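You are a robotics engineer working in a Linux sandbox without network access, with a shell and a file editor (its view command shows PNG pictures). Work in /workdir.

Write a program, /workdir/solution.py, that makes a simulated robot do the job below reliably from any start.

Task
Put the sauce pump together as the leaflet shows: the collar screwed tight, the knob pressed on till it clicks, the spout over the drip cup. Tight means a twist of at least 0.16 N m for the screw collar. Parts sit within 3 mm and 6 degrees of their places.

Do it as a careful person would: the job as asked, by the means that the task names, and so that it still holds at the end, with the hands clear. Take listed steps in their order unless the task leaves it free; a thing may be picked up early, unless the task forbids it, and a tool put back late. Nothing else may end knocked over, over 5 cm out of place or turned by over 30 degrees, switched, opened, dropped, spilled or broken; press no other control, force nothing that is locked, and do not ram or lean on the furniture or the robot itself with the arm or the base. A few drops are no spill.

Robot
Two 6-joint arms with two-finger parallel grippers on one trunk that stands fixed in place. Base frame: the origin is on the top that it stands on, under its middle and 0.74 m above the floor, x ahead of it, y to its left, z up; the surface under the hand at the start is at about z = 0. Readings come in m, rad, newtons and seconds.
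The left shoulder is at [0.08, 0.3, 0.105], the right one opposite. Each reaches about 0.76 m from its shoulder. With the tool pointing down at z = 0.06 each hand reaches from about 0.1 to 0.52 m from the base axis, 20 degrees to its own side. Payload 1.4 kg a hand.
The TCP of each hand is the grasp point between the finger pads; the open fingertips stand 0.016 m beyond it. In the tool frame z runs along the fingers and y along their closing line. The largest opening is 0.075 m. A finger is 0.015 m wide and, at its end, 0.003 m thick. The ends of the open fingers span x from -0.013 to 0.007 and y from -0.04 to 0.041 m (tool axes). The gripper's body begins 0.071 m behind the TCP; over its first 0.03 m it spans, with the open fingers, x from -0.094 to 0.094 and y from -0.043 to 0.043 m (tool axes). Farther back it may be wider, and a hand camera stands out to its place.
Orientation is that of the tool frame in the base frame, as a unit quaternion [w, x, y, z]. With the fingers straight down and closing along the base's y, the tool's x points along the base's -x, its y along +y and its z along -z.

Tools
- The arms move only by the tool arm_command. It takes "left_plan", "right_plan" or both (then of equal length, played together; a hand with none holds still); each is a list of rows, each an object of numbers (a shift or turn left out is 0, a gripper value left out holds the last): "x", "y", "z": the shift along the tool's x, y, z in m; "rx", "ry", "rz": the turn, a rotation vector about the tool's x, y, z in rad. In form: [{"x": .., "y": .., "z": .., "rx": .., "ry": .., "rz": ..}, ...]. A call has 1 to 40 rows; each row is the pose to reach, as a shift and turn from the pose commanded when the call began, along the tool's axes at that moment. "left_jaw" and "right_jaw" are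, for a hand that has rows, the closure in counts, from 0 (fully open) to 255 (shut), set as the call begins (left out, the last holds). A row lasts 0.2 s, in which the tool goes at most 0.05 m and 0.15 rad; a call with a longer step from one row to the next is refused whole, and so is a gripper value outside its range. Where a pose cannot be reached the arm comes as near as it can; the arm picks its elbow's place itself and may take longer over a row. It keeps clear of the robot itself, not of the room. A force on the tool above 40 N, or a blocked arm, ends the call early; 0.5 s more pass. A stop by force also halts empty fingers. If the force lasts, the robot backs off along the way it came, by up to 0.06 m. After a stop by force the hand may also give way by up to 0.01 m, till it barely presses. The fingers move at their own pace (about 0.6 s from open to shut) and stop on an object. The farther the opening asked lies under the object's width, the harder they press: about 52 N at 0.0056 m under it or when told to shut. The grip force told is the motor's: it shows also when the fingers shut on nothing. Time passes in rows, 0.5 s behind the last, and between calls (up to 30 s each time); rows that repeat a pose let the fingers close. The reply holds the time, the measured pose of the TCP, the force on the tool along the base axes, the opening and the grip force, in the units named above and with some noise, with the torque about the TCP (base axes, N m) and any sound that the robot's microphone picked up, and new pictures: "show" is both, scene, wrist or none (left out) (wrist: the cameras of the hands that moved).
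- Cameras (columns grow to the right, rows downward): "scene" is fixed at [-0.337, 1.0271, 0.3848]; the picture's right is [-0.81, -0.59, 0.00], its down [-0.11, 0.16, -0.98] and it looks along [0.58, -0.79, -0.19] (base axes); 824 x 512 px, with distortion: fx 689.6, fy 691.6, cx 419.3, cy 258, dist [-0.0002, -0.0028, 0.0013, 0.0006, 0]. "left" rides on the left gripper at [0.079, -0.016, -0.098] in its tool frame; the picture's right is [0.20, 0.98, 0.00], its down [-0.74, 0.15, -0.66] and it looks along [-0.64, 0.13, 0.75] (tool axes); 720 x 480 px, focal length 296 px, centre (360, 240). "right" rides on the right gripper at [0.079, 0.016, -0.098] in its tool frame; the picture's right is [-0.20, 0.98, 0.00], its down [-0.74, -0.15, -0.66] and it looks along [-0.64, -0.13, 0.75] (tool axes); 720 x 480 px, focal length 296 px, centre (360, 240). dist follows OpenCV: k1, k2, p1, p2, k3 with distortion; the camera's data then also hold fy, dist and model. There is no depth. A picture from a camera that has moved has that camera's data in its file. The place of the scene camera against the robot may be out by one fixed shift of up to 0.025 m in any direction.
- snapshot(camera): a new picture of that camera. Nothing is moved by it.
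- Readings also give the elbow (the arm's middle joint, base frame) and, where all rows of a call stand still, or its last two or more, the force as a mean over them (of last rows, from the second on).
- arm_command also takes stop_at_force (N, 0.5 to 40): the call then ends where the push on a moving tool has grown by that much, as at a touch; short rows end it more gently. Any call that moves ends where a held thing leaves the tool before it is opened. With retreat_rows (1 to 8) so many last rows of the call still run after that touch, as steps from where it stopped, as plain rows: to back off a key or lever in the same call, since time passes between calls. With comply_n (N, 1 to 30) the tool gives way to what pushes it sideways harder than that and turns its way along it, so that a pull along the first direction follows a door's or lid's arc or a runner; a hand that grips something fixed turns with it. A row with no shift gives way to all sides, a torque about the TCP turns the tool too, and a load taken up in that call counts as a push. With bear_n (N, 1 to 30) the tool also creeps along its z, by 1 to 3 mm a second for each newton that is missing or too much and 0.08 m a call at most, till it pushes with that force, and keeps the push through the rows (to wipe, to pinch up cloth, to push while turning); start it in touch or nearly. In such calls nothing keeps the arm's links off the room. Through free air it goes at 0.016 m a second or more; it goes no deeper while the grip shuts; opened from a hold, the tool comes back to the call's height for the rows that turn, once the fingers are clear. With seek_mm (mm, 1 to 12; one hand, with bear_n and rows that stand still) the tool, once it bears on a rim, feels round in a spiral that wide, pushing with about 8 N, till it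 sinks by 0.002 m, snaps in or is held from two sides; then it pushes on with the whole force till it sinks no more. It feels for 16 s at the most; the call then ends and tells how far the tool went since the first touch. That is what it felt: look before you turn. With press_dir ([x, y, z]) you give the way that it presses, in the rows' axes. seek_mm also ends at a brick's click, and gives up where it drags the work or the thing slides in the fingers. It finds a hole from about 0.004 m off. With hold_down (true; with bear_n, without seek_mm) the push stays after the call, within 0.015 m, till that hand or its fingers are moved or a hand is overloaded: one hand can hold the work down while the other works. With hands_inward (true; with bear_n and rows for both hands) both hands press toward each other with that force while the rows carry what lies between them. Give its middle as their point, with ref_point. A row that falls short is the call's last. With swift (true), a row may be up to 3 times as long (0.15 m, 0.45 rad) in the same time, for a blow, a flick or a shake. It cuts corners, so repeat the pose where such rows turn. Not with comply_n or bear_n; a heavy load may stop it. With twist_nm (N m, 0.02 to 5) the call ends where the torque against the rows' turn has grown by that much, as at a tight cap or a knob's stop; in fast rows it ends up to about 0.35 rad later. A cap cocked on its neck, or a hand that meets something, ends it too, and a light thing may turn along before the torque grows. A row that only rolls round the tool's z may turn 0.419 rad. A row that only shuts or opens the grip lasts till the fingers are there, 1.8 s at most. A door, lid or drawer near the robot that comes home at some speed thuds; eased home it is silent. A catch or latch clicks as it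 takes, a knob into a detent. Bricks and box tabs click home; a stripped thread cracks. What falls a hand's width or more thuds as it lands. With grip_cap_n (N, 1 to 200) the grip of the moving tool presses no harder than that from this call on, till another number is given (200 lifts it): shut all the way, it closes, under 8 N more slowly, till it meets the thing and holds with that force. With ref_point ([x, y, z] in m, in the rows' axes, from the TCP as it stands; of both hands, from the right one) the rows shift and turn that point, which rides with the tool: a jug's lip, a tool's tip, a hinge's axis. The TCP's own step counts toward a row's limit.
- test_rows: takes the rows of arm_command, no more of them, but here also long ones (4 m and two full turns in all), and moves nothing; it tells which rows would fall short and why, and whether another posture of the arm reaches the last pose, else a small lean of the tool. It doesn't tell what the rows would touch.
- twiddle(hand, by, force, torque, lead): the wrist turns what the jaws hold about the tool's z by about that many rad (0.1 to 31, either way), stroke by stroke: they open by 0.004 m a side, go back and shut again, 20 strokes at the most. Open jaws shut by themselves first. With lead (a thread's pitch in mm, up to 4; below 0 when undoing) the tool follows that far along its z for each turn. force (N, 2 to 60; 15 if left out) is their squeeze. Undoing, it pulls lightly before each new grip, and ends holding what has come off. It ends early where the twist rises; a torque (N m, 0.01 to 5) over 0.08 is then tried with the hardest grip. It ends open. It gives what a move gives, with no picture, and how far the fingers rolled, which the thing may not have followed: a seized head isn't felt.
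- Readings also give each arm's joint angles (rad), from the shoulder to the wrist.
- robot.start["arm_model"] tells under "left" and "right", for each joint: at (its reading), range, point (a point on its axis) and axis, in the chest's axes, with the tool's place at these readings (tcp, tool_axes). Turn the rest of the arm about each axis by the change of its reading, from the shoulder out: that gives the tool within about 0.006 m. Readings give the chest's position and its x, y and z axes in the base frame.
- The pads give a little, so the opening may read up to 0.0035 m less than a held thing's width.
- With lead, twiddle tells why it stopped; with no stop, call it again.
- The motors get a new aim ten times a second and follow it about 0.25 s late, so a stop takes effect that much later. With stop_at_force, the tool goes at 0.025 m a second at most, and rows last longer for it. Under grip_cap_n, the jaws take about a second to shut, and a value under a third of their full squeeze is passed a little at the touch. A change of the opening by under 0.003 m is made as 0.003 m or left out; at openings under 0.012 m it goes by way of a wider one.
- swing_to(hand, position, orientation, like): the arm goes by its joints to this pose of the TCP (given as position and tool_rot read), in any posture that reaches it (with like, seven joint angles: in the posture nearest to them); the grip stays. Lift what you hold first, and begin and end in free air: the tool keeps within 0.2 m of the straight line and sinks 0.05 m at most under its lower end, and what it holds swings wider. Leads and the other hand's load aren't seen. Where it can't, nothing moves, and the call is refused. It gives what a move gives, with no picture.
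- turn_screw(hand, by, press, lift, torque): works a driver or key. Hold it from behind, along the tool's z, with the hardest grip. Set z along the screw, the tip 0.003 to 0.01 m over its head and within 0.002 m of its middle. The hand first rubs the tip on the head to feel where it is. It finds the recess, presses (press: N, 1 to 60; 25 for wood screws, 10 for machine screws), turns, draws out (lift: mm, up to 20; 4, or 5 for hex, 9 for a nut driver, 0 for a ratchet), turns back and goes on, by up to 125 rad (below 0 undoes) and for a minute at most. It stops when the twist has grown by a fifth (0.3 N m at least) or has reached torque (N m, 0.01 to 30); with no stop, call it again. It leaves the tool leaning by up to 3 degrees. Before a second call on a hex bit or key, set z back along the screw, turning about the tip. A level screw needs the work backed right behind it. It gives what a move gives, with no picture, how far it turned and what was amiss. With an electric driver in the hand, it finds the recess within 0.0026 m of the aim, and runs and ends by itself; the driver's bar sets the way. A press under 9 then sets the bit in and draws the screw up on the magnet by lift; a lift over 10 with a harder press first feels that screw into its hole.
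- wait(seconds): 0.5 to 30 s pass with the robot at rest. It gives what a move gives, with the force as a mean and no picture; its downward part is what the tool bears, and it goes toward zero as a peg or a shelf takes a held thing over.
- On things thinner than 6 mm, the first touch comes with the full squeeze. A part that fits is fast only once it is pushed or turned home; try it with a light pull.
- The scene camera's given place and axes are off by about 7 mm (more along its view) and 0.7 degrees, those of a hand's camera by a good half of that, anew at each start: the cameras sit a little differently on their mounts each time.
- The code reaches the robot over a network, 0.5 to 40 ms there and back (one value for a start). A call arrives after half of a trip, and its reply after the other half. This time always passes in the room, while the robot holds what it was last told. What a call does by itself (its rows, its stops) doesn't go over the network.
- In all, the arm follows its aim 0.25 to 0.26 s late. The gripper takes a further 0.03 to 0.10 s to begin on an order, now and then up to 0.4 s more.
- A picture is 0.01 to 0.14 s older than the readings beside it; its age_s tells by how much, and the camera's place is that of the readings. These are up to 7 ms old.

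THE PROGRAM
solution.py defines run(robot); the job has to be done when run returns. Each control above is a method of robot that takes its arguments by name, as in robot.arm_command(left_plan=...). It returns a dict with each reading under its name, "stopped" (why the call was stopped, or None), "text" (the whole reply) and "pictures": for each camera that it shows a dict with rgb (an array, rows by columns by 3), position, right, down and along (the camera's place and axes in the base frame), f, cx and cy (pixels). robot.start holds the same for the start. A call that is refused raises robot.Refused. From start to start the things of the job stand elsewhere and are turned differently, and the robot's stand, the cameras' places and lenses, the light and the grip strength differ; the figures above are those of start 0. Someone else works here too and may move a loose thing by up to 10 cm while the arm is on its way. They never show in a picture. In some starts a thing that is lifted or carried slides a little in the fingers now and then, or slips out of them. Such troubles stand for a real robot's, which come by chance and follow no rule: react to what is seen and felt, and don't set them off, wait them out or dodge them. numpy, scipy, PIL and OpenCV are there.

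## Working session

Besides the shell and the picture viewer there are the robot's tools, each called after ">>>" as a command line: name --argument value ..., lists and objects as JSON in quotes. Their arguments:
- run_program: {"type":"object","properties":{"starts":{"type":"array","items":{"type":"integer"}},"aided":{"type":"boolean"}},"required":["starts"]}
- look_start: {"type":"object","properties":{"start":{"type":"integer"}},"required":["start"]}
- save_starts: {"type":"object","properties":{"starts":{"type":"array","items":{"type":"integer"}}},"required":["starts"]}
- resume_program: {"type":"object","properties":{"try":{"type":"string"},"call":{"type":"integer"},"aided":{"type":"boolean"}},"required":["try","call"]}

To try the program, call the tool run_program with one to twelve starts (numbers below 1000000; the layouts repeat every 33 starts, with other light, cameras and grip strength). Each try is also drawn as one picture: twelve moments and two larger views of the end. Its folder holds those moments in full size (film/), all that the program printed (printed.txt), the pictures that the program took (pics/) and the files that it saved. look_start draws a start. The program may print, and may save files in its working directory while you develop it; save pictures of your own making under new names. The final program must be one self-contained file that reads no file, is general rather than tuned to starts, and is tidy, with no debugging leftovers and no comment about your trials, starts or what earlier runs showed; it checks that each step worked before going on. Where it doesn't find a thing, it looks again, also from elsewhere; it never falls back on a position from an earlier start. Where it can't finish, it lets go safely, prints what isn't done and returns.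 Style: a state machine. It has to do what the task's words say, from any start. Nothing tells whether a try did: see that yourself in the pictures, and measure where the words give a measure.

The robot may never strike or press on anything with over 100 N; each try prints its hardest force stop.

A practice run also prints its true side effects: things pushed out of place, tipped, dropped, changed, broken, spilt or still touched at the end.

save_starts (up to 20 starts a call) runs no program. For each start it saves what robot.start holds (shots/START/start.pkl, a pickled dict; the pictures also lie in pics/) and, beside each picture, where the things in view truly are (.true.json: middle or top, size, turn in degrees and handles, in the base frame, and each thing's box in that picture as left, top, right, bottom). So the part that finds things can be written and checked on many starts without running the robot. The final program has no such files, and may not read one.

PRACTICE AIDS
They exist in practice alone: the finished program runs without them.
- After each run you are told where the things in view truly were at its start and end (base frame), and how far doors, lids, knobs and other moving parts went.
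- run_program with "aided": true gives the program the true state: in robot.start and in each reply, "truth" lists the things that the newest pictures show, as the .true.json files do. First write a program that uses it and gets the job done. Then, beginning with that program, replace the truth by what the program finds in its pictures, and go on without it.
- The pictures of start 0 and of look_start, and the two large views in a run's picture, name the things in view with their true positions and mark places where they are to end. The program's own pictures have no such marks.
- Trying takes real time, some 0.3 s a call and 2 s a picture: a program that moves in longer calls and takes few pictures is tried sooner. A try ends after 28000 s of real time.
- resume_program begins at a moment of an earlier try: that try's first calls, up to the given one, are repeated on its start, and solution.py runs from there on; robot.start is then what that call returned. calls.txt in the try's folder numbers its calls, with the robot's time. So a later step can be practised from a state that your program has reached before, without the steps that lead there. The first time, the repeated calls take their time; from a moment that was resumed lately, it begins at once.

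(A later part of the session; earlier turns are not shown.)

```bash
cd /workdir; ls; ls dev dev/src; wc -l dev/src/*
```

```text
dev
pics
runs
shots
solution.py
start0
dev:
__pycache__
ba0.py
base0.py
cal10.pkl
cal2.py
cal_008_start0.pkl
cal_008_start10.pkl
cal_008_start3.pkl
cams10.pkl
devrun.py
dims.py
expl.py
fba.pkl
fba.py
fing.py
fit2_a.pkl
fit2_b.pkl
hand0.py
hand1.py
hooks.py
kin0.py
kin1.py
lag.py
lag2.py
lag3.py
layouts.pkl
loc.pkl
loc.py
logs.py
mba.py
mba1.pkl
mba2.pkl
mba2.py
mba3.pkl
mba3.py
mba4.pkl
mba4.py
mk.py
old_sol.py
pics.py
rep.py
replay.py
resume.txt
rough.pkl
rough.py
selfc.py
show.py
sol.py
src
surv.py
t1.py
t2.py
t_bias.py
t_cal.py
t_col.py
t_cover.py
t_cover2.py
t_fit.py
t_fit2.py
t_plan.py
t_route.py
t_search.py
t_self.py
t_spr.py
t_why.py
t_why2.py
th10.pkl
touch.py

dev/src:
a_geometry.py
b_shape.py
c_models.py
d_picture.py
e_belief.py
f_search.py
g_driver.py
h_room.py
i_planner.py
j_hands.py
k_job.py
   171 dev/src/a_geometry.py
   116 dev/src/b_shape.py
   201 dev/src/c_models.py
   122 dev/src/d_picture.py
   365 dev/src/e_belief.py
   240 dev/src/f_search.py
   127 dev/src/g_driver.py
   162 dev/src/h_room.py
   239 dev/src/i_planner.py
   159 dev/src/j_hands.py
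   266 dev/src/k_job.py
  2168 total
```

```bash
cd /workdir/dev; cat src/k_job.py; cat src/j_hands.py
```

```text
# ---------------------------------------------------------------------------
# The job: a state machine. Each state is a method that returns the next one.
# ---------------------------------------------------------------------------

SURVEYS = [
    [(0, 0.25, 0.27, 28, 0), (-25, 0.25, 0.27, 28, 0), (-50, 0.25, 0.27, 28, 0), (-74, 0.24, 0.27, 28, 0),
     (-80, 0.3, 0.23, 22, -105), (-72, 0.22, 0.225, 18, -80), (-50, 0.22, 0.225, 18, -55),
     (-45, 0.28, 0.23, 22, 70), (-35, 0.33, 0.25, 30, 35, 12), (-28, 0.22, 0.225, 18, -85),
     (0, 0.22, 0.225, 18, -110), (-3, 0.28, 0.23, 22, -78), (-3, 0.22, 0.225, 18, -45)],
    [(18, 0.22, 0.225, 18, -80), (40, 0.22, 0.225, 18, -80), (65, 0.22, 0.225, 18, -80), (70, 0.23, 0.27, 28, 0),
     (45, 0.23, 0.27, 28, 0), (20, 0.25, 0.27, 28, 0), (-12, 0.3, 0.25, 28, -25), (-38, 0.3, 0.25, 28, -30),
     (-62, 0.3, 0.25, 28, -25), (-85, 0.27, 0.25, 28, -50), (-65, 0.28, 0.225, 20, 50), (-20, 0.25, 0.225, 20, 95),
     (5, 0.26, 0.225, 20, 60)],
]
TRIES = 8


class Job:
    def __init__(self, robot):
        self.hands = Hands(robot)
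        self.belief, self.driver, self.room = self.hands.belief, self.hands.driver, self.hands.room
        self.bodies, self.planner = self.belief.bodies, Planner(self.belief, self.room)
        self.steps, self.tries, self.surveys, self.pictures = list(STEPS), 0, 0, []
        self.plan = self.goal = self.lost = None

    step = property(lambda self: self.steps[0])
    part = property(lambda self: self.bodies[self.step.name])
    arm = property(lambda self: self.plan.arm)

    def run(self):
        state = self.begin
        while state is not None:
            print(f"{self.driver.reply['clock']:.0f} #{self.driver.robot.n} {state.__name__}")
            try:
                state = state()
            except Trouble as trouble:
                print(f"{self.step.name}: {trouble}")
                state = None

    def begin(self):
        for arm in self.belief.arms.values():
            self.hands.rise(arm)
        return self.survey

    def survey(self):
        """Look over the table, and find in the pictures what is not yet found."""
        for arm in self.belief.arms.values():
            for entry in SURVEYS[self.surveys % len(SURVEYS)]:
                q = ring_posture(arm, *entry)
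                if self.hands.clear(arm, q[None], arm.opening, 0.015)[0]:
                    with contextlib.suppress(NoWay):
                        self.hands.travel(arm, q)
                        self.hands.look(arm)
                        self.pictures.append(self.hands.picture)
        if not self.surveys:
            self.belief.calibrate(self.pictures)
        self.surveys += 1
        search, base = Search(self.belief, self.pictures[-40:]), self.bodies["base"]
        for body in self.bodies.values():
            if not body.known():
                search.find(body, *((base.world()[:2, 3], 0.55) if base.known() else (np.zeros(2), 1.0)))
        self.room.open_up()
        missing = [body.name for body in self.bodies.values() if not body.known()]
        if missing:
            print("Not yet found:", ", ".join(missing))
            return self.survey if self.surveys < 3 else None
        return self.choose

    def choose(self):
        """Pick the hand and the grip for the next part."""
        plans = self.planner.plans(self.step)
        if not plans:
            raise Trouble("no hand can bring it in")
        self.plan = plans[0]
        print(f"  {self.step.name} {self.arm.side} cost {self.plan.cost:.1f} tilt "
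              f"{np.arccos(-self.grip()[2, 2]) / DEG:.0f} relay {self.plan.relay is not None}")
        return self.approach

    def grip(self):
        return self.part.world() @ self.plan.twin @ self.plan.grip

    def standoff(self):
        return self.grip() @ pose(-STANDOFF * EZ)

    def approach(self):
        """Look at the part from close by, then bring the open fingers before it."""
        arm, part = self.arm, self.part
        self.hands.make_way(arm, [arm.joints_for(self.standoff())])
        top = moved(part.world(), np.concatenate(part.shape.hulls))[:, 2].max()
        self.hands.come_near(arm, self.standoff(), self.grip()[:3, 2], spare(self.plan.width), part, top + 0.035)
        if not self.hands.look(arm, part)[part].good:
            raise Trouble("lost")
        if not self.hands.align(arm, self.standoff, self.grip()[:3, 2], [part], 1.2 * MM)[part].good:
            raise Trouble("lost")
        return self.grasp

    def grasp(self):
        """Bring the fingers round the part and shut them."""
        arm, part = self.arm, self.part
        self.hands.slide(arm, self.grip(), speed=0.05)
        for _ in range(3):
            self.hands.look(arm, part)
            miss = step_between(arm.world(), self.grip())
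            print("   at grip", miss[:3] / MM, miss[3:] / DEG)
            if np.abs(miss[:3]).max() < 1.5 * MM:
                break
            self.hands.slide(arm, self.grip())
        self.rise = self.planner.rise(part, part.world())
        self.belief.hand_over(part, arm)
        self.driver.stay(arm, 3, opening=0.0, grip_cap_n=self.step.squeeze)
        print("   opening", arm.opening / MM, self.plan.width / MM, self.driver.reply[f"{arm.side}_grasp_force"])
        if not -5 * MM < arm.opening - self.plan.width < 2.5 * MM:
            raise Trouble("the fingers did not shut on it")
        self.belief.centre(part, (self.plan.twin @ self.plan.grip)[:3, 3])
        return self.lift

    def lift(self):
        self.hands.slide(self.arm, shifted(self.arm.world(), self.rise * EZ), speed=0.05)
        fit = self.hands.look(self.arm, self.part)[self.part]
        print("   held", step_between(inverse(self.plan.twin @ self.plan.grip), self.part.pose) / np.repeat([MM, DEG], 3), fit.quality)
        return self.carry

    def tool_for(self, height):
        return self.goal.place(height) @ inverse(self.part.pose)

    def hover(self):
        return self.tool_for(self.goal.entry + HOVER)

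    def carry(self):
        """Bring the part over its goal."""
        arm = self.arm
        for self.goal in self.planner.goals(arm, self.step, self.plan)[:4]:
            with contextlib.suppress(NoWay):
                self.hands.make_way(arm, [arm.joints_for(self.hover())])
                self.hands.come_near(arm, self.hover(), -EZ, None, self.goal.carrier or self.part)
                self.hands.look(arm, self.part)
                return self.insert
        raise Trouble("no way to its place")

    def offset(self):
        """Where the part is against its seat: the shift, and the turn in the table's axes."""
        place, home = self.part.world(), self.goal.place(0.0)
        return place[:3, 3] - home[:3, 3], turn_vector(place[:3, :3] @ home[:3, :3].T)

    def lower(self, height, speed, straight=False, **options):
        """Lower the part to some height. Tells whether it got there without bearing on anything."""
        arm, before = self.arm, self.offset()[0][2]
        tool = shifted(arm.world(), (height - before) * EZ) if straight else self.tool_for(height)
        try:
            self.hands.slide(arm, tool, NO_WRENCH, speed, **options)
        except Stopped as stop:
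            print("   ", stop)
        shift, turned = self.offset()
        bearing = self.driver.force(arm)[2] - self.free_force
        print(f"   to {height / MM:.1f}:", shift / MM, turned / DEG, f"{bearing:.1f} N")
        return bearing < 6 and shift[2] < height + 2 * MM

    def enter(self, height):
        """From just over an opening at some height, go slowly a little way into it."""
        self.lower(height + 1.5 * MM, 0.005, straight=True)
        self.lower(max(height - 2.5 * MM, self.goal.drop - MM), 0.003, straight=True)
        fits = self.hands.look(self.arm, self.part)
        shift, turned = self.offset()
        print("   seen", shift / MM, turned / DEG, {b.name: round(float(f.quality), 2) for b, f in fits.items() if f.count})
        return self.driver.force(self.arm)[2] - self.free_force < 5 or height < 2 * MM

    def insert(self):
        arm, goal = self.arm, self.goal
        for attempt in range(5):
            self.hands.align(arm, self.hover, -EZ, [self.part], 0.4 * MM, self.part.pose[:3, 3])
            self.free_force = self.driver.force(arm)[2]
            if self.enter(goal.entry):
                break
            self.hands.slide(arm, shifted(arm.world(), 0.01 * EZ), NO_WRENCH)
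        else:
            raise Trouble("it does not go in")
        if goal.key:
            self.lower(goal.key + 4 * MM, 0.015, stop_at_force=12)
            for attempt in range(5):
                self.hands.look(arm, self.part)
                self.lower(goal.key + 4 * MM, 0.01)
                if self.enter(goal.key):
                    break
                self.lower(goal.key + 6 * MM, 0.01)
        if self.offset()[0][2] > goal.drop + 8 * MM:
            self.lower(goal.drop + 5 * MM, 0.012, stop_at_force=12)
        for _ in range(8):
            if not self.lower(max(self.offset()[0][2] - 2.5 * MM, goal.drop if goal.drop else -0.02), 0.005) or (
                    goal.drop and self.offset()[0][2] < goal.drop + MM):
                break
            if self.driver.force(arm)[2] - self.free_force > 2.5:
                break
        self.hands.look(arm, self.part)
        print("   down", *(x / y for x, y in zip(self.offset(), (MM, DEG))))
        if self.plan.relay is None and self.step.name == "collar":
            return self.screw
        if self.plan.relay is None and self.step.name == "knob":
            return self.press
        return self.release

    def screw(self):
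        arm, part, total = self.arm, self.part, 0.0
        for stroke in range(30):
            low, high = self.planner.sweep(arm, part, 0.06)
            print("   sweep", low / DEG, high / DEG)
            axis, start = pose(self.goal.home()[:3, 3]), arm.world()
            turned = lambda angle: axis @ pose(rotation=about(EZ, angle)) @ inverse(axis) @ start
            peak = 0
            for angle in np.arange(0, low, -3 * DEG)[1:]:
                tool = turned(angle)
                tool[2, 3] = arm.world()[2, 3]
                self.hands.slide(arm, tool, push(-5 * EZ, axis[:3, 3]), 0.005)
                lag = arm.aim - arm.reading - arm.sag - arm.sides * FRICTION
                rate = (arm.joints_for(turned(angle - 0.01)) - arm.joints_for(turned(angle))) / 0.01
                twist = (STIFFNESS * lag * rate)[3:].sum()
                print(f"   {(total + angle) / DEG:.0f} z {self.offset()[0][2] / MM:.1f} twist {twist:.2f}", self.driver.reply[f"{arm.side}_ft_torque"], self.driver.force(arm), lag * 1e3)
                peak = twist
                if twist > 0.3:
                    break
            total += angle
            self.hands.look(arm, part, self.bodies["base"])
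            print("   base yaw", yaw_of(self.bodies["base"].world()) / DEG, self.offset()[0] / MM)
            if peak > 0.3:
                return self.release
            self.hands.slide(arm, arm.world(), NO_WRENCH)
            self.driver.stay(arm, 3, opening=0.058)
            z = arm.world()[2, 3]
            tools = np.array([turned(a) for a in np.linspace(angle, high, 12)[1:]])
            tools[:, 2, 3] = z
            self.driver.follow(arm, arm.joints_for(tools), 0.45)
            self.driver.stay(arm, 3, opening=0.0)
        raise Trouble("never tight")

    def press(self):
        arm, start = self.arm, self.arm.world()
        for force in (3, 5, 7, 9, 11, 13, 15, 17, 19, 21, 23, 25, 27):
            for _ in range(3):
                tool = shifted(start, (arm.world()[2, 3] - start[2, 3]) * EZ)
                self.hands.slide(arm, tool, push(-force * EZ, self.part.world()[:3, 3]), 0.005)
                print(f"   press {force}", *(x / y for x, y in zip(self.offset(), (MM, DEG))), self.driver.force(arm), [l for l in self.driver.reply["text"].splitlines() if "sound" in l or "click" in l])
                if "click" in self.driver.reply["text"]:
                    self.hands.look(arm, self.part)
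                    self.hands.slide(arm, start, NO_WRENCH, 0.01)
                    return self.release
        self.hands.slide(arm, start, NO_WRENCH, 0.01)
        return self.release

    def release(self):
        arm, part, goal = self.arm, self.part, self.goal
        self.hands.slide(arm, arm.world(), NO_WRENCH)
        self.driver.stay(arm, 3, opening=spare(self.plan.width))
        self.belief.put(part, goal.carrier, goal.seat, spread([0.7, 0.7, 0.4], [0.4, 0.4, 1.2])
                        if part.name not in ("spring", "plunger", "collar", "ring", "knob") else spread([0.7, 0.7, 6], [2, 2, 0.1]))
        self.hands.slide(arm, arm.world() @ pose(-STANDOFF * EZ), speed=0.05)
        return self.check

    def check(self):
        fit = self.hands.look(self.arm, self.part)[self.part]
        print("   seated", step_between(self.goal.seat, self.part.pose) / np.repeat([MM, DEG], 3), fit.quality, fit.count)
        if self.plan.relay is None:
            self.steps.pop(0)
        return self.choose if self.steps and self.step.name != STOP else None


def run(robot):
    Job(robot).run()
# ---------------------------------------------------------------------------
# Hands: travelling, looking, and bringing the tool to a pose by eye.
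# ---------------------------------------------------------------------------

BACK_OFF = np.array([6, 7, 9, 12, 8, 12]) * 1e-3
SLIDES = (spread([1.5, 0.2, 1.5], [0.7, 3, 0.7]), spread([5, 0.3, 5], [2, 9, 3]))
NO_WRENCH = np.zeros(6)
LOOKOUTS = [(bearing, *ring, roll) for bearing in range(-90, 91, 12) for roll in (-90, -45, 0, 45, 90)
            for ring in ((0.22, 0.225, 18), (0.25, 0.27, 28), (0.31, 0.23, 23), (0.36, 0.26, 32), (0.43, 0.24, 35))]
PARKS = [(bearing, *ring) for bearing in range(-30, 91, 10) for ring in ((0.2, 0.26, 27), (0.27, 0.28, 31))]


def push(force, point):
    """The wrench of a force that acts at a point."""
    return np.r_[force, np.cross(point, force)]


def middle_of(body):
    return moved(body.world(), body.shape.middle[None])[0]


class Hands:
    def __init__(self, robot):
        self.belief = Belief(robot.start)
        self.driver, self.room = Driver(robot, self.belief), Room(self.belief)
        self.lenses = {arm: Picture(robot.start["pictures"][side], arm) for side, arm in self.belief.arms.items()}

    def clear(self, arm, postures, opening, least):
        """Which postures are in easy reach and at some distance from everything."""
        fine = ease(postures) > 0.03
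        fine[fine] = self.room.clearances(arm, postures[fine], opening, self.belief.held(arm)).min(0) > least
        return fine

    def travel(self, arm, goal, opening=None, back_off=None):
        """Go to a posture by a clear way, if need be by way of a small step back from it."""
        ending = [] if back_off is None else [goal]
        for route in self.room.routes(arm, goal + back_off if ending else goal, max(arm.opening, opening or 0)):
            if self.driver.allows(arm, route + ending):
                self.driver.follow(arm, route + ending, pause=bool(ending), opening=opening)
                return
        raise NoWay("no clear way")

    def slide(self, arm, tool, wrench=None, speed=0.03, **options):
        """Bring the tool straight to a pose."""
        count = int(np.linalg.norm(step_between(arm.world(), tool) * [1, 1, 1, 0.1, 0.1, 0.1]) / 0.008) + 1
        self.driver.follow(arm, arm.joints_for(between(arm.world(), tool, count)), speed / 0.21, wrench, **options)

    def rise(self, arm):
        """Leave a place about which nothing is known, upward and leaning outward as the height needs."""
        tool = arm.world()
        across = about(EZ, outward(arm, tool[:3, 3]))[:, 1]
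        tools = [pose(tool[:3, 3] + up * EZ, turn(-lean * DEG * across) @ tool[:3, :3])
                 for up, lean in ((0.025, 3), (0.05, 9), (0.085, 17), (0.12, 25))]
        self.driver.follow(arm, arm.joints_for(np.array(tools)))
        self.driver.pin(arm)

    def make_way(self, arm, postures):
        """Park the other arm where it is well clear of some postures of this one."""
        other = self.belief.other(arm)
        centres, radii = self.room.balls(arm, np.concatenate([self.room.raised(arm, q)[::4] for q in postures]), WIDEST)
        parks = np.array([other.joints()] + [ring_posture(other, *park) for park in PARKS])
        parks = parks[np.r_[True, self.clear(other, parks[1:], other.opening, MARGIN)]]
        gaps = np.array([apart(centres, radii, *self.room.balls(other, q[None], other.opening), 9 * MM).min()
                         for q in parks])
        merits = np.minimum(gaps, 0.1) - 0.01 * np.abs(parks - parks[0]).max(1) + 0.015 * (np.arange(len(parks)) == 0)
        if merits.argmax():
            self.travel(other, parks[merits.argmax()])

    def sights(self, arm, postures, points):
        """How much of some points the camera would see from each posture."""
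        lens, local = self.lenses[arm], moved(inverse(arm.camera_at(postures)), points)
        pixels = lens.project(local)
        columns, rows = np.moveaxis(np.clip(pixels, 0, lens.size - 1).astype(int), -1, 0)
        return ((local[..., 2] > 0.05) & lens.inside(pixels, 15) & (lens.hand[rows, columns] == 0)).mean(1)

    def look(self, arm, *wanted):
        """Take a picture and learn from the things near by. Tells how well the wanted ones fit."""
        self.picture, load, fits = self.driver.picture(arm), self.belief.held(arm), {}
        eye = arm.camera_at(arm.joints())[:3, 3]
        if load is None and arm.opening > WIDEST - MM:
            self.belief.observe_fingers(self.picture)
        for body in sorted(self.belief.known(), key=lambda each: (each is not load, -each.shape.reach)):
            if body is load:
                self.belief.loosen(body, carried(body.pose, SLIDES[0] / 100))
                fits[body] = self.belief.fit(self.picture, body, [carried(body.pose, slide) for slide in SLIDES])
            elif body in wanted:
                leeway = resting_doubt(body.world(), 6, 6) if body.carrier is None else spread([2, 2, 4], 3)
                fits[body] = self.belief.fit(self.picture, body, [leeway])
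            elif body.name != "leaflet" and np.linalg.norm(middle_of(body) - eye) < 0.33:
                fits[body] = self.belief.fit(self.picture, body)
        return fits

    def look_round(self, place, reach, count):
        """Pictures of the table round a place, from several sides."""
        points = np.array([(*place + reach * np.array(way), 0.02) for way in itertools.product((-0.7, 0, 0.7), repeat=2)])
        options = []
        for arm in self.belief.arms.values():
            postures = np.array([ring_posture(arm, *lookout) for lookout in LOOKOUTS])
            postures = postures[self.clear(arm, postures, arm.opening, MARGIN)]
            eyes = arm.camera_at(postures)[:, :3, 3]
            merits = self.sights(arm, postures, points) / np.linalg.norm(eyes - points[4], axis=1)
            merits *= 1.0 if self.belief.held(arm) is None else 0.3
            options += zip(merits, itertools.repeat(arm), postures, eyes)
        pictures, been = [], []
        for merit, arm, q, eye in sorted(options, key=lambda option: -option[0]):
            if len(pictures) < count and all(np.linalg.norm(eye - other) > 0.07 for other in been):
                with contextlib.suppress(NoWay):
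                    self.travel(arm, q)
                    self.look(arm)
                    pictures.append(self.picture)
                    been.append(eye)
        return pictures

    @staticmethod
    def back_off(arm, tool, way):
        """A small step of each joint, against the way it turns when the tool goes on from a pose."""
        change = arm.joints_for(shifted(tool, 0.01 * way)) - arm.joints_for(tool)
        return -np.where(np.abs(change) > 1e-3, np.sign(change), 1) * BACK_OFF

    def come_near(self, arm, tool, way, opening, body, above=0.0):
        """Go to a safe posture near a tool pose, with the hand over some height and a thing in sight."""
        goal, width = arm.joints_for(tool), opening or arm.opening
        postures = np.r_[self.room.raised(arm, goal),
                         arm.joints_for(np.array([shifted(tool, -back * way) for back in (0.015, 0.03, 0.05, 0.08)]))]
        postures = postures[self.clear(arm, postures, width, 8 * MM)]
        if not len(postures):
            raise NoWay("no room to come near")
        gaps = self.room.clearances(arm, postures, width, self.belief.held(arm)).min(0)
        tools = arm.tool_at(postures)
        costs = (np.linalg.norm(tools[:, :3, 3] - tool[:3, 3], axis=1) + 0.1 * np.abs(postures - goal).max(1)
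                 + 12 * (MARGIN - gaps).clip(0) + 3 * (above - tools[:, 2, 3]).clip(0)
                 - 0.2 * self.sights(arm, postures, moved(body.world(), body.kind.core)))
        for k in np.argsort(costs)[:4]:
            with contextlib.suppress(NoWay):
                return self.travel(arm, postures[k], opening, self.back_off(arm, tool, way))
        raise NoWay("no clear way")

    def align(self, arm, goal, way, wanted, tolerance, point=np.zeros(3)):
        """Bring the tool to goal(), which may change with each look, ready to go on along a way.

        Each joint arrives turning as it will go on, so that its friction is the same each time.
        """
        back_off = self.back_off(arm, goal(), way)
        for attempt in range(7):
            q = arm.joints_for(goal())
            if np.abs(q - arm.joints()).max() > 0.08:
                self.travel(arm, q, back_off=back_off)
            else:
                self.driver.follow(arm, [q + back_off, q], pause=True)
            fits = self.look(arm, *wanted)
            miss = moved(arm.world(), point[None])[0] - moved(goal(), point[None])[0]
            aside, askew = np.linalg.norm(np.cross(miss, way)), np.linalg.norm(step_between(arm.world(), goal())[3:])
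            print(f"   align {miss / MM} {askew / DEG:.1f}", {b.name: round(float(f.quality), 2) for b, f in fits.items() if f.count})
            if not all(fits[body].good for body in wanted) or (aside < tolerance * (1 + attempt / 4)
                                                                and askew < 1.2 * DEG * (1 + attempt / 4)):
                break
        return fits
```

```bash
cd /workdir/dev; cat src/a_geometry.py src/b_shape.py src/c_models.py
```

```text
import contextlib
import functools
import itertools

import cv2
import numpy as np
from scipy.spatial import ConvexHull
from scipy.spatial.transform import Rotation

# ---------------------------------------------------------------------------
# Geometry. Poses are 4x4 matrices; a twist is (shift, turn about the origin).
# ---------------------------------------------------------------------------

MM = 0.001
DEG = np.pi / 180
EX, EY, EZ = np.eye(3)


def unit(v):
    return v / (np.linalg.norm(v, axis=-1, keepdims=True) + 1e-12)


def skew(v):
    return np.array([[0, -v[2], v[1]], [v[2], 0, -v[0]], [-v[1], v[0], 0]])


def turn(vector):
    """The rotation matrix of a rotation vector."""
    return cv2.Rodrigues(np.asarray(vector, float))[0]


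def turn_vector(matrix):
    return Rotation.from_matrix(matrix).as_rotvec()


def about(axis, angle):
    """Rotation matrices about one axis by an angle or an array of angles."""
    k = skew(axis)
    angle = np.asarray(angle, float)[..., None, None]
    return np.eye(3) + np.sin(angle) * k + (1 - np.cos(angle)) * (k @ k)


def pose(place=(0, 0, 0), rotation=np.eye(3)):
    place = np.asarray(place, float)
    matrix = np.zeros(np.broadcast_shapes(place.shape[:-1], rotation.shape[:-2]) + (4, 4))
    matrix[..., :3, :3], matrix[..., :3, 3], matrix[..., 3, 3] = rotation, place, 1
    return matrix


def inverse(matrix):
    back = np.swapaxes(matrix[..., :3, :3], -1, -2)
    return pose(-(back @ matrix[..., :3, 3:])[..., 0], back)


def moved(matrix, points):
    """Points (n, 3) carried by one pose or by a stack of poses."""
    return points @ np.swapaxes(matrix[..., :3, :3], -1, -2) + matrix[..., None, :3, 3]


def shifted(matrix, shift):
    return pose(shift) @ matrix


def upright(x, y, z=0.0, yaw=0.0):
    return pose((x, y, z), about(EZ, yaw))


def yaw_of(matrix):
    return np.arctan2(matrix[1, 0], matrix[0, 0])


def wrapped(angle, period=2 * np.pi):
    return (angle + period / 2) % period - period / 2


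def nudged(matrix, step):
    """A pose after a small step (shift, turn) along its own axes."""
    return matrix @ pose(step[:3], turn(step[3:]))


def step_between(a, b):
    relative = inverse(a) @ b
    return np.r_[relative[:3, 3], turn_vector(relative[:3, :3])]


def adjoint(matrix):
    """Maps a step along a pose's own axes to a twist in the outer frame."""
    rotation = matrix[:3, :3]
    return np.block([[rotation, skew(matrix[:3, 3]) @ rotation], [np.zeros((3, 3)), rotation]])


def between(a, b, count):
    """Poses on the straight way from a to b, without a."""
    part = np.arange(1, count + 1)[:, None] / count
    turns = Rotation.from_rotvec(part * step_between(a, b)[3:]).as_matrix()
    return pose(a[:3, 3] + part * (b[:3, 3] - a[:3, 3]), a[:3, :3] @ turns)


# ---------------------------------------------------------------------------
# Kinematics of the two arms, which mirror each other.
# ---------------------------------------------------------------------------

SIDES = {"left": 1, "right": -1}
JOINT_LOW = np.array([-2.583, -1.536, 0.035, -1.536, 0.035, -2.059])
JOINT_HIGH = np.array([3.019, 2.059, 3.054, 1.536, 3.107, 2.059])
JOINT_SQUARE = np.array([0, 0, np.pi / 2, 0, np.pi / 2, 0])
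TOOL_DOWN = np.diag([-1.0, 1.0, -1.0])


def tool_rotation(heading, tilt):
    """The tool pointing down, leant by tilt toward heading, with level fingers."""
    return about(EZ, heading) @ about(EY, -np.asarray(tilt)) @ TOOL_DOWN


class Chain:
    """One arm, described in the posture with the upper arm up and the rest level."""

    def __init__(self, side):
        self.sign = s = SIDES[side]
        self.root = np.array([0.06, 0.3 * s, 0.105])
        self.points = self.root + np.array([[0, 0, 0], [0.02, 0, 0], [0.02, 0, 0.264], [0.265, 0, 0.324],
                                            [0.339, 0, 0.324], [0.339, 0, 0.324]])
        self.axes = np.array([-s * EZ, EY, EY, EY, s * EZ, -s * EX])
        self.tool = pose(self.root + [0.5053, 0, 0.28], about(EY, np.pi / 2))

    def links(self, q):
        """How each link has moved from the square posture, for joint angles (..., 6)."""
        links, total = [], np.eye(4)
        for i, (point, axis) in enumerate(zip(self.points, self.axes)):
            rotation = about(axis, q[..., i] - JOINT_SQUARE[i])
            total = total @ pose(point - rotation @ point, rotation)
            links.append(total)
        return links

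    def forward(self, q):
        return self.links(q)[-1] @ self.tool

    def twists(self, q):
        """The twist that each joint gives the tool, as columns."""
        columns = []
        for link, point, axis in zip(self.links(q), self.points, self.axes):
            way = link[:3, :3] @ axis
            columns.append(np.r_[skew(link[:3, :3] @ point + link[:3, 3]) @ way, way])
        return np.array(columns).T

    def joints(self, tool):
        """Joint angles for tool poses (..., 4, 4); not-a-number beyond the arm's length."""
        rotation = tool[..., :3, :3]
        wrist = tool[..., :3, 3] - 0.044 * rotation[..., 0] - 0.1663 * rotation[..., 2] - self.root
        swing = np.arctan2(wrist[..., 1], wrist[..., 0])
        local = about(EZ, -swing) @ rotation
        yaw = np.arcsin(np.clip(local[..., 1, 2], -1, 1))
        pitch = wrapped(np.arctan2(-local[..., 2, 2], local[..., 0, 2]) - np.pi / 2) + np.pi / 2
        rest = about(EZ, -yaw) @ about(EY, -pitch) @ local
        roll = np.arctan2(rest[..., 2, 1], rest[..., 1, 1])
        out = np.hypot(wrist[..., 0], wrist[..., 1]) - 0.02 - 0.074 * np.cos(pitch)
        up = wrist[..., 2] + 0.074 * np.sin(pitch)
        upper, fore = 0.264, np.hypot(0.245, 0.06)
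        cosine = (out ** 2 + up ** 2 - upper ** 2 - fore ** 2) / (2 * upper * fore)
        bend = np.arccos(np.where(np.abs(cosine) <= 1, cosine, np.nan))
        shoulder = np.arctan2(out, up) - np.arctan2(fore * np.sin(bend), upper + fore * np.cos(bend))
        elbow = bend + np.arctan2(0.06, 0.245)
        return np.stack([-self.sign * swing, shoulder, elbow, pitch - shoulder - elbow + np.pi / 2,
                         np.pi / 2 + self.sign * yaw, -self.sign * roll], -1)


def joint_room(q):
    """How far the joint that is nearest to its end is from it; below zero if out of reach."""
    return np.nan_to_num(np.minimum(q - JOINT_LOW, JOINT_HIGH - q).min(-1), nan=-1.0)




# ---------------------------------------------------------------------------
# Shapes: convex solids (for hiding and for clearance) and edges (for fitting).
# ---------------------------------------------------------------------------

class Shape:
    """A rigid body. It is drawn in millimetres and answers in metres."""

    def __init__(self):
        self._solids, self._edges, self.hulls = [], [], []

    def solid(self, corners, sign=1):
        """The convex hull of some corners; with sign -1 it is a hole in the other solids."""
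        corners = np.asarray(corners, float) * MM
        planes = ConvexHull(corners).equations
        planes = planes[np.unique(planes.round(6) + 0.0, axis=0, return_index=True)[1]]
        self._solids.append((planes, sign))
        self.hulls.append(corners)

    def edge(self, points, tangents, radius=0.0, slack=0.6):
        """Edge points. With a radius they are the axis of a rod, whose two outlines are the edges."""
        for signed in ((radius, -radius) if radius else (0.0,)):
            extra = np.tile([signed * MM, slack * MM, len(self._edges)], (len(points), 1))
            self._edges.append(np.c_[np.asarray(points) * MM, unit(np.asarray(tangents, float)), extra])

    def line(self, a, b, radius=0.0, trim=1.0, slack=0.6):
        a, b = np.array(a, float), np.array(b, float)
        length = np.linalg.norm(b - a)
        count = int(length / 1.5 + 0.37)
        if count:
            part = (trim + (np.arange(count) + 0.5) / count * (length - 2 * trim)) / length
            self.edge(a + part[:, None] * (b - a), np.tile(b - a, (count, 1)), radius, slack)

    def circle(self, radius, z, x=0.0, y=0.0, slack=0.6):
        angle = np.linspace(0, 2 * np.pi, int(radius * 4.2 + 0.37), endpoint=False)
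        cos, sin = np.cos(angle), np.sin(angle)
        self.edge(np.c_[x + radius * cos, y + radius * sin, z + 0 * cos], np.c_[-sin, cos, 0 * cos], slack=slack)

    def rectangle(self, width, length, z, y=0.0, trim=1.0, slack=0.6):
        corners = [(i * width / 2, y + j * length / 2, z) for i, j in ((-1, -1), (1, -1), (1, 1), (-1, 1))]
        for a, b in zip(corners, corners[1:] + corners[:1]):
            self.line(a, b, trim=trim, slack=slack)

    def box(self, width, length, low, high, y=0.0, sign=1, corner=0.0, edges="low high side"):
        """An upright box, its four upright edges rounded by corner."""
        signs = list(itertools.product((-1, 1), repeat=2))
        outline = [(i * (width / 2 - a), y + j * (length / 2 - b))
                   for i, j in signs for a, b in ((corner, 0), (0, corner))]
        self.solid([(*point, z) for point in outline for z in (low, high)], sign)
        for name, z in (("low", low), ("high", high)):
            if name in edges:
                self.rectangle(width, length, z, y, trim=corner + 1)
        if "side" in edges:
            for i, j in signs:
                x0, y0 = i * (width / 2 - corner), y + j * (length / 2 - corner)
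                self.line((x0, y0, low), (x0, y0, high), radius=corner)

    def cylinder(self, radius, low, high, x=0.0, y=0.0, sign=1, edges="low high side"):
        """An upright cylinder or, with sign -1, a bore."""
        angle = np.arange(16) * np.pi / 8
        reach = radius if sign > 0 else radius / np.cos(np.pi / 16)
        self.solid([(x + reach * np.cos(a), y + reach * np.sin(a), z) for a in angle for z in (low, high)], sign)
        for name, z in (("low", low), ("high", high)):
            if name in edges:
                self.circle(radius, z, x, y)
        if "side" in edges and sign > 0:
            self.line((x, y, low), (x, y, high), radius=radius, trim=0.5)

    def pipe(self, path, radius):
        """A round pipe along a path in the plane x = 0."""
        path = np.array(path, float)
        angle = np.arange(8) * np.pi / 4
        for a, b in zip(path, path[1:]):
            ring = 0.95 * radius * (np.outer(np.cos(angle), EX) + np.outer(np.sin(angle), np.cross(unit(b - a), EX)))
            self.solid(np.r_[a + ring, b + ring])
            self.line(a, b, radius=radius, trim=0.0, slack=1.5)

    def done(self):
        self.planes = np.concatenate([planes for planes, _ in self._solids])
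        self.firsts = np.cumsum([0] + [len(planes) for planes, _ in self._solids[:-1]])
        self.signs = np.array([sign for _, sign in self._solids])
        table = np.concatenate(self._edges) if self._edges else np.zeros((0, 9))
        self.points, self.tangents = table[:, :3], table[:, 3:6]
        self.radii, self.slacks, self.runs = table[:, 6], table[:, 7], table[:, 8]
        corners = np.concatenate(self.hulls)
        self.low, self.high = corners.min(0), corners.max(0)
        self.middle = (self.low + self.high) / 2
        self.reach = np.linalg.norm(corners - self.middle, axis=1).max()
        return self

    def outline(self, eye):
        """The edge points as seen from eye, in the shape's frame."""
        sight, radii = eye - self.points, self.radii[:, None]
        sight -= (sight * self.tangents).sum(1, keepdims=True) * self.tangents
        distance = np.linalg.norm(sight, axis=1, keepdims=True) + 1e-9
        lean = np.clip(np.abs(radii) / distance, 0, 1)
        aside = np.cross(self.tangents, sight / distance) * np.sqrt(1 - lean ** 2)
        return self.points + radii * aside + np.abs(radii) * lean * sight / distance

    def material(self, points, eye):
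        """How much material lies between each point and the eye."""
        way = eye - points
        rate = way @ self.planes[:, :3].T
        rate[rate == 0] = 1e-12
        cross = -(points @ self.planes[:, :3].T + self.planes[:, 3]) / rate
        enter = np.maximum.reduceat(np.where(rate < 0, cross, 0), self.firsts, axis=1).clip(0, 1)
        leave = np.minimum.reduceat(np.where(rate > 0, cross, 1), self.firsts, axis=1).clip(0, 1)
        return np.maximum(leave - enter, 0) @ self.signs * np.linalg.norm(way, axis=1)

    def distance(self, points):
        """A lower bound of each point's distance from the shape, its holes taken as filled."""
        each = np.maximum.reduceat(points @ self.planes[:, :3].T + self.planes[:, 3], self.firsts, axis=1)
        return each[:, self.signs > 0].min(1)


# ---------------------------------------------------------------------------
# The things of the job. Each stands on z = 0; +y is the pump's back.
# ---------------------------------------------------------------------------

def base_shape():
    shape = Shape()
    shape.box(110, 210, 0, 12)
    for length, y, top, bevel in ((122, 30, 37, 3.5), (52, -66.7, 18.2, 3)):
        shape.box(68, length + 8, 12, top, y)
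        shape.box(62, length + 2, 12, top, y, sign=-1, edges="")
        shape.rectangle(64, length + 4, top, y)
        shape.rectangle(60, length, top - bevel, y, slack=2.5)
    shape.rectangle(60, 122, 12, 30)
    return shape.done()


def tub_shape(width, length, height, wall):
    shape = Shape()
    shape.box(width, length, 0, height, corner=4)
    shape.box(width - 2 * wall, length - 2 * wall, 3, height, sign=-1, corner=1.5, edges="high")
    return shape.done()


def lid_shape():
    shape = Shape()
    shape.box(58, 120, 8, 14)
    shape.box(50, 112, 0, 8, edges="low side")
    shape.box(34.8, 34.8, 0, 14, 22, sign=-1, edges="low high")
    shape.box(17.7, 17.7, 0, 14, -34, sign=-1, edges="low high")
    return shape.done()


def barrel_shape():
    shape = Shape()
    shape.cylinder(15.5, 0, 76, edges="low side")
    shape.box(33, 33, 76, 86, edges="low side")
    shape.cylinder(24, 86, 92)
    shape.cylinder(15.5, 92, 104)
    shape.cylinder(12.4, 8, 104, sign=-1, edges="high")
    return shape.done()


def ball_shape():
    shape, k = Shape(), np.arange(20)
    z = (k + 0.5) / 20
    ways = np.c_[np.sqrt(1 - z * z) * np.cos(2.4 * k), np.sqrt(1 - z * z) * np.sin(2.4 * k), z]
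    shape.solid(np.r_[ways, -ways] * 7.6 + 8 * EZ)
    shape.edge(np.tile(8 * EZ, (20, 1)), ways, 7.7)
    return shape.done()


def spring_shape():
    shape = Shape()
    shape.cylinder(11.3, 0.7, 61.3)
    shape.cylinder(9.3, 0.7, 61.3, sign=-1, edges="low high")
    return shape.done()


def plunger_shape():
    shape = Shape()
    shape.cylinder(11.8, 0, 13.4)
    shape.cylinder(4.95, 13.4, 82, edges="low side")
    shape.cylinder(3.4, 82, 85, edges="high")
    return shape.done()


def bush_shape(radius, height, bore):
    shape = Shape()
    shape.cylinder(radius, 0, height)
    shape.cylinder(bore, 0, height, sign=-1, edges="high")
    return shape.done()


def knob_shape():
    shape = Shape()
    shape.cylinder(11.9, 0, 14.6, edges="low side")
    shape.cylinder(19.6, 14.6, 24.4)
    shape.cylinder(9, 24.4, 27.5, edges="")
    return shape.done()


def spout_shape():
    shape, bend = Shape(), np.linspace(0, np.pi / 2, 4)
    shape.cylinder(6, 0, 76, edges="low side")
    shape.box(16, 16, 76, 86, edges="low side")
    shape.box(26, 26, 86, 91.6)
    over = [(0, 13 * np.cos(a) - 13, 119.3 + 13 * np.sin(a)) for a in bend]
    down = [(0, -51.5 - 13 * np.sin(a), 119.3 + 13 * np.cos(a)) for a in bend]
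    shape.pipe([(0, 0, 91.6)] + over + down + [(0, -64.5, 111.5)], 6)
    shape.circle(6, 111.5, y=-64.5)
    return shape.done()


def holder_shape():
    shape = Shape()
    shape.box(200, 70, 0, 6.5)
    shape.cylinder(10.6, 6.5, 58, 75.4, 10.2)
    shape.cylinder(6.6, 6.5, 25.4)
    shape.cylinder(6.6, 6.5, 14.6, -70)
    return shape.done()


def leaflet_shape():
    def on_board(across, up):
        return across, -97 + up / 2, up * np.sqrt(0.75)

    shape = Shape()
    board = [on_board(across, up) for across in (-210, 210) for up in (0, 306)]
    shape.solid(board + [(-210, 97, 0), (210, 97, 0)])
    for up in (2, 100, 190, 280, 306):
        shape.line(on_board(-210, up), on_board(210, up), slack=5)
    for across in (-210, -121, 40, 210):
        shape.line(on_board(across, 10), on_board(across, 280), slack=5)
    return shape.done()


def trunk_shape():
    """The trunk and the plates under the two arms."""
    shape = Shape()
    shape.cylinder(50, 0, 45, edges="")
    shape.cylinder(36, 45, 130, edges="")
    shape.pipe([(0, 0, 100), (-130, 0, 520)], 22)
    for y in (-300, 300):
        shape.solid(list(itertools.product((25, 95), (y - 101, y + 101), (0, 6))))
    return shape.done()


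def finger_shape(sign):
    """One finger, with its pad in the plane y = 0 of the tool frame."""
    shape = Shape()
    waist = [(9, 0, -40), (-57, 0, -40), (9, 17, -40), (-57, 20, -40)]
    tip = [(x, y, 13.5) for x in (-6, 7) for y in (0, 3)]
    root = [(x, y, z) for x in (-94, 9) for y in (0, 25) for z in (-53, -63)]
    for corners in (tip + waist, waist + root):
        shape.solid(np.array(corners) * [1, sign, 1])
    return shape.done()


def palm_shape(sign):
    """The rail behind the fingers, and the outlines that the wide open fingers show to the camera."""
    shape = Shape()
    shape.solid(list(itertools.product((-96, 11), (-62, 62), (-61, -90))))
    for path in ([(-4.4, -37.4, 11.5), (-8.7, -37.4, 6.8), (-15.3, -37.5, -0.8), (-42.4, -37.9, -41.4)],
                 [(8.5, -39.8, 10), (9.5, -43.4, -15.4), (11, -56.5, -50.3)],
                 [(-6.3, 37.6, 12.1), (-10.6, 37.5, 7.4), (-17.2, 37.4, -0.2), (-44.4, 37.1, -40.7)],
                 [(6.4, 40.8, 10.7), (7.2, 44.8, -14.6), (8, 58.6, -49.3)]):
        path = np.array(path) * [1, sign, 1]
        for a, b in zip(path, path[1:]):
            shape.line(a, b, trim=1.5, slack=500)
    return shape.done()


FINGERS = {sign: finger_shape(sign) for sign in (-1, 1)}
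STANDING = np.eye(4)


def lying(length, radius, other_radius=None):
    """How a round part of some length rests on its side."""
    slope = np.arctan2((other_radius or radius) - radius, length)
    rotation = about(EX, slope - np.pi / 2)
    return pose(np.array([0, -length / 2, radius * np.cos(slope)]) * MM, rotation)


class Kind:
    """What is known of a thing beforehand.

    colour: its colour class. core: points of it that show this colour from all sides (mm).
    period: the turn about z after which it is the same again, 0 for a round thing.
    rests: its poses at rest on a flat top. decks: its own flat tops (width, length, y, z).
    roughness: how far off a fit of its shape may be (mm).
    """

    def __init__(self, shape, colour, core, period, rests=(STANDING,), decks=(), roughness=0.1):
        self.shape, self.colour, self.core = shape, colour, np.array(core, float) * MM
        self.period, self.rests, self.decks = period * DEG, rests, np.array(decks, float) * MM
        self.roughness = roughness


KINDS = {
    "holder": Kind(holder_shape(), "teal", [(x, y, 6) for x in (-85, -35, 35, 90) for y in (-22, 22)], 360,
                   decks=[(200, 70, 0, 8)]),
    "lid": Kind(lid_shape(), "black", [(x, y, 12) for x in (-22, 22) for y in (-48, 0, 48)], 360,
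                decks=[(58, 120, 0, 14)]),
    "base": Kind(base_shape(), "grey", [(0, y, 12) for y in (-70, 0, 70)], 360, decks=[(110, 210, 0, 12)]),
    "leaflet": Kind(leaflet_shape(), "printed", [(x, z * 0.577 - 97, z) for x in range(-175, 180, 25) for z in (45, 125)],
                    360, roughness=5.0),
    "knob": Kind(knob_shape(), "red", [(12, 0, 22), (-12, 0, 22), (0, 12, 22), (0, -12, 22)], 0),
    "ring": Kind(bush_shape(12.85, 13.2, 5.4), "yellow", [(8, 0, 9), (-8, 0, 9), (0, 8, 9), (0, -8, 9)], 0),
    "ball": Kind(ball_shape(), "red", [(0, 0, 8)], 0),
    "cup": Kind(tub_shape(57.5, 49.2, 19.7, 2), "black", [(x, y, 10) for x in (-19, 19) for y in (-15, 15)], 180),
    "collar": Kind(bush_shape(21, 17.5, 6.3), "black", [(12, 0, 12), (-12, 0, 12), (0, 12, 12), (0, -12, 12)], 0),
    "jar": Kind(tub_shape(57.8, 120, 100, 2.45), "pale", [(0, y, 50) for y in (-40, 0, 40)], 180),
    "spout": Kind(spout_shape(), "grey", [(0, 0, 88), (0, -32, 132)], 360),
    "barrel": Kind(barrel_shape(), "grey", [(0, 0, 20), (0, 0, 60)], 90),
    "plunger": Kind(plunger_shape(), "grey", [(0, 0, 7), (0, 0, 40), (0, 0, 70)], 0),
    "spring": Kind(spring_shape(), "wiry", [(0, 0, z) for z in (8, 23, 39, 54)], 0, rests=(STANDING, lying(62, 11.5)),
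                   roughness=0.4),
}
SOCKET = np.array([75.4, 10.2, 8]) * MM
```

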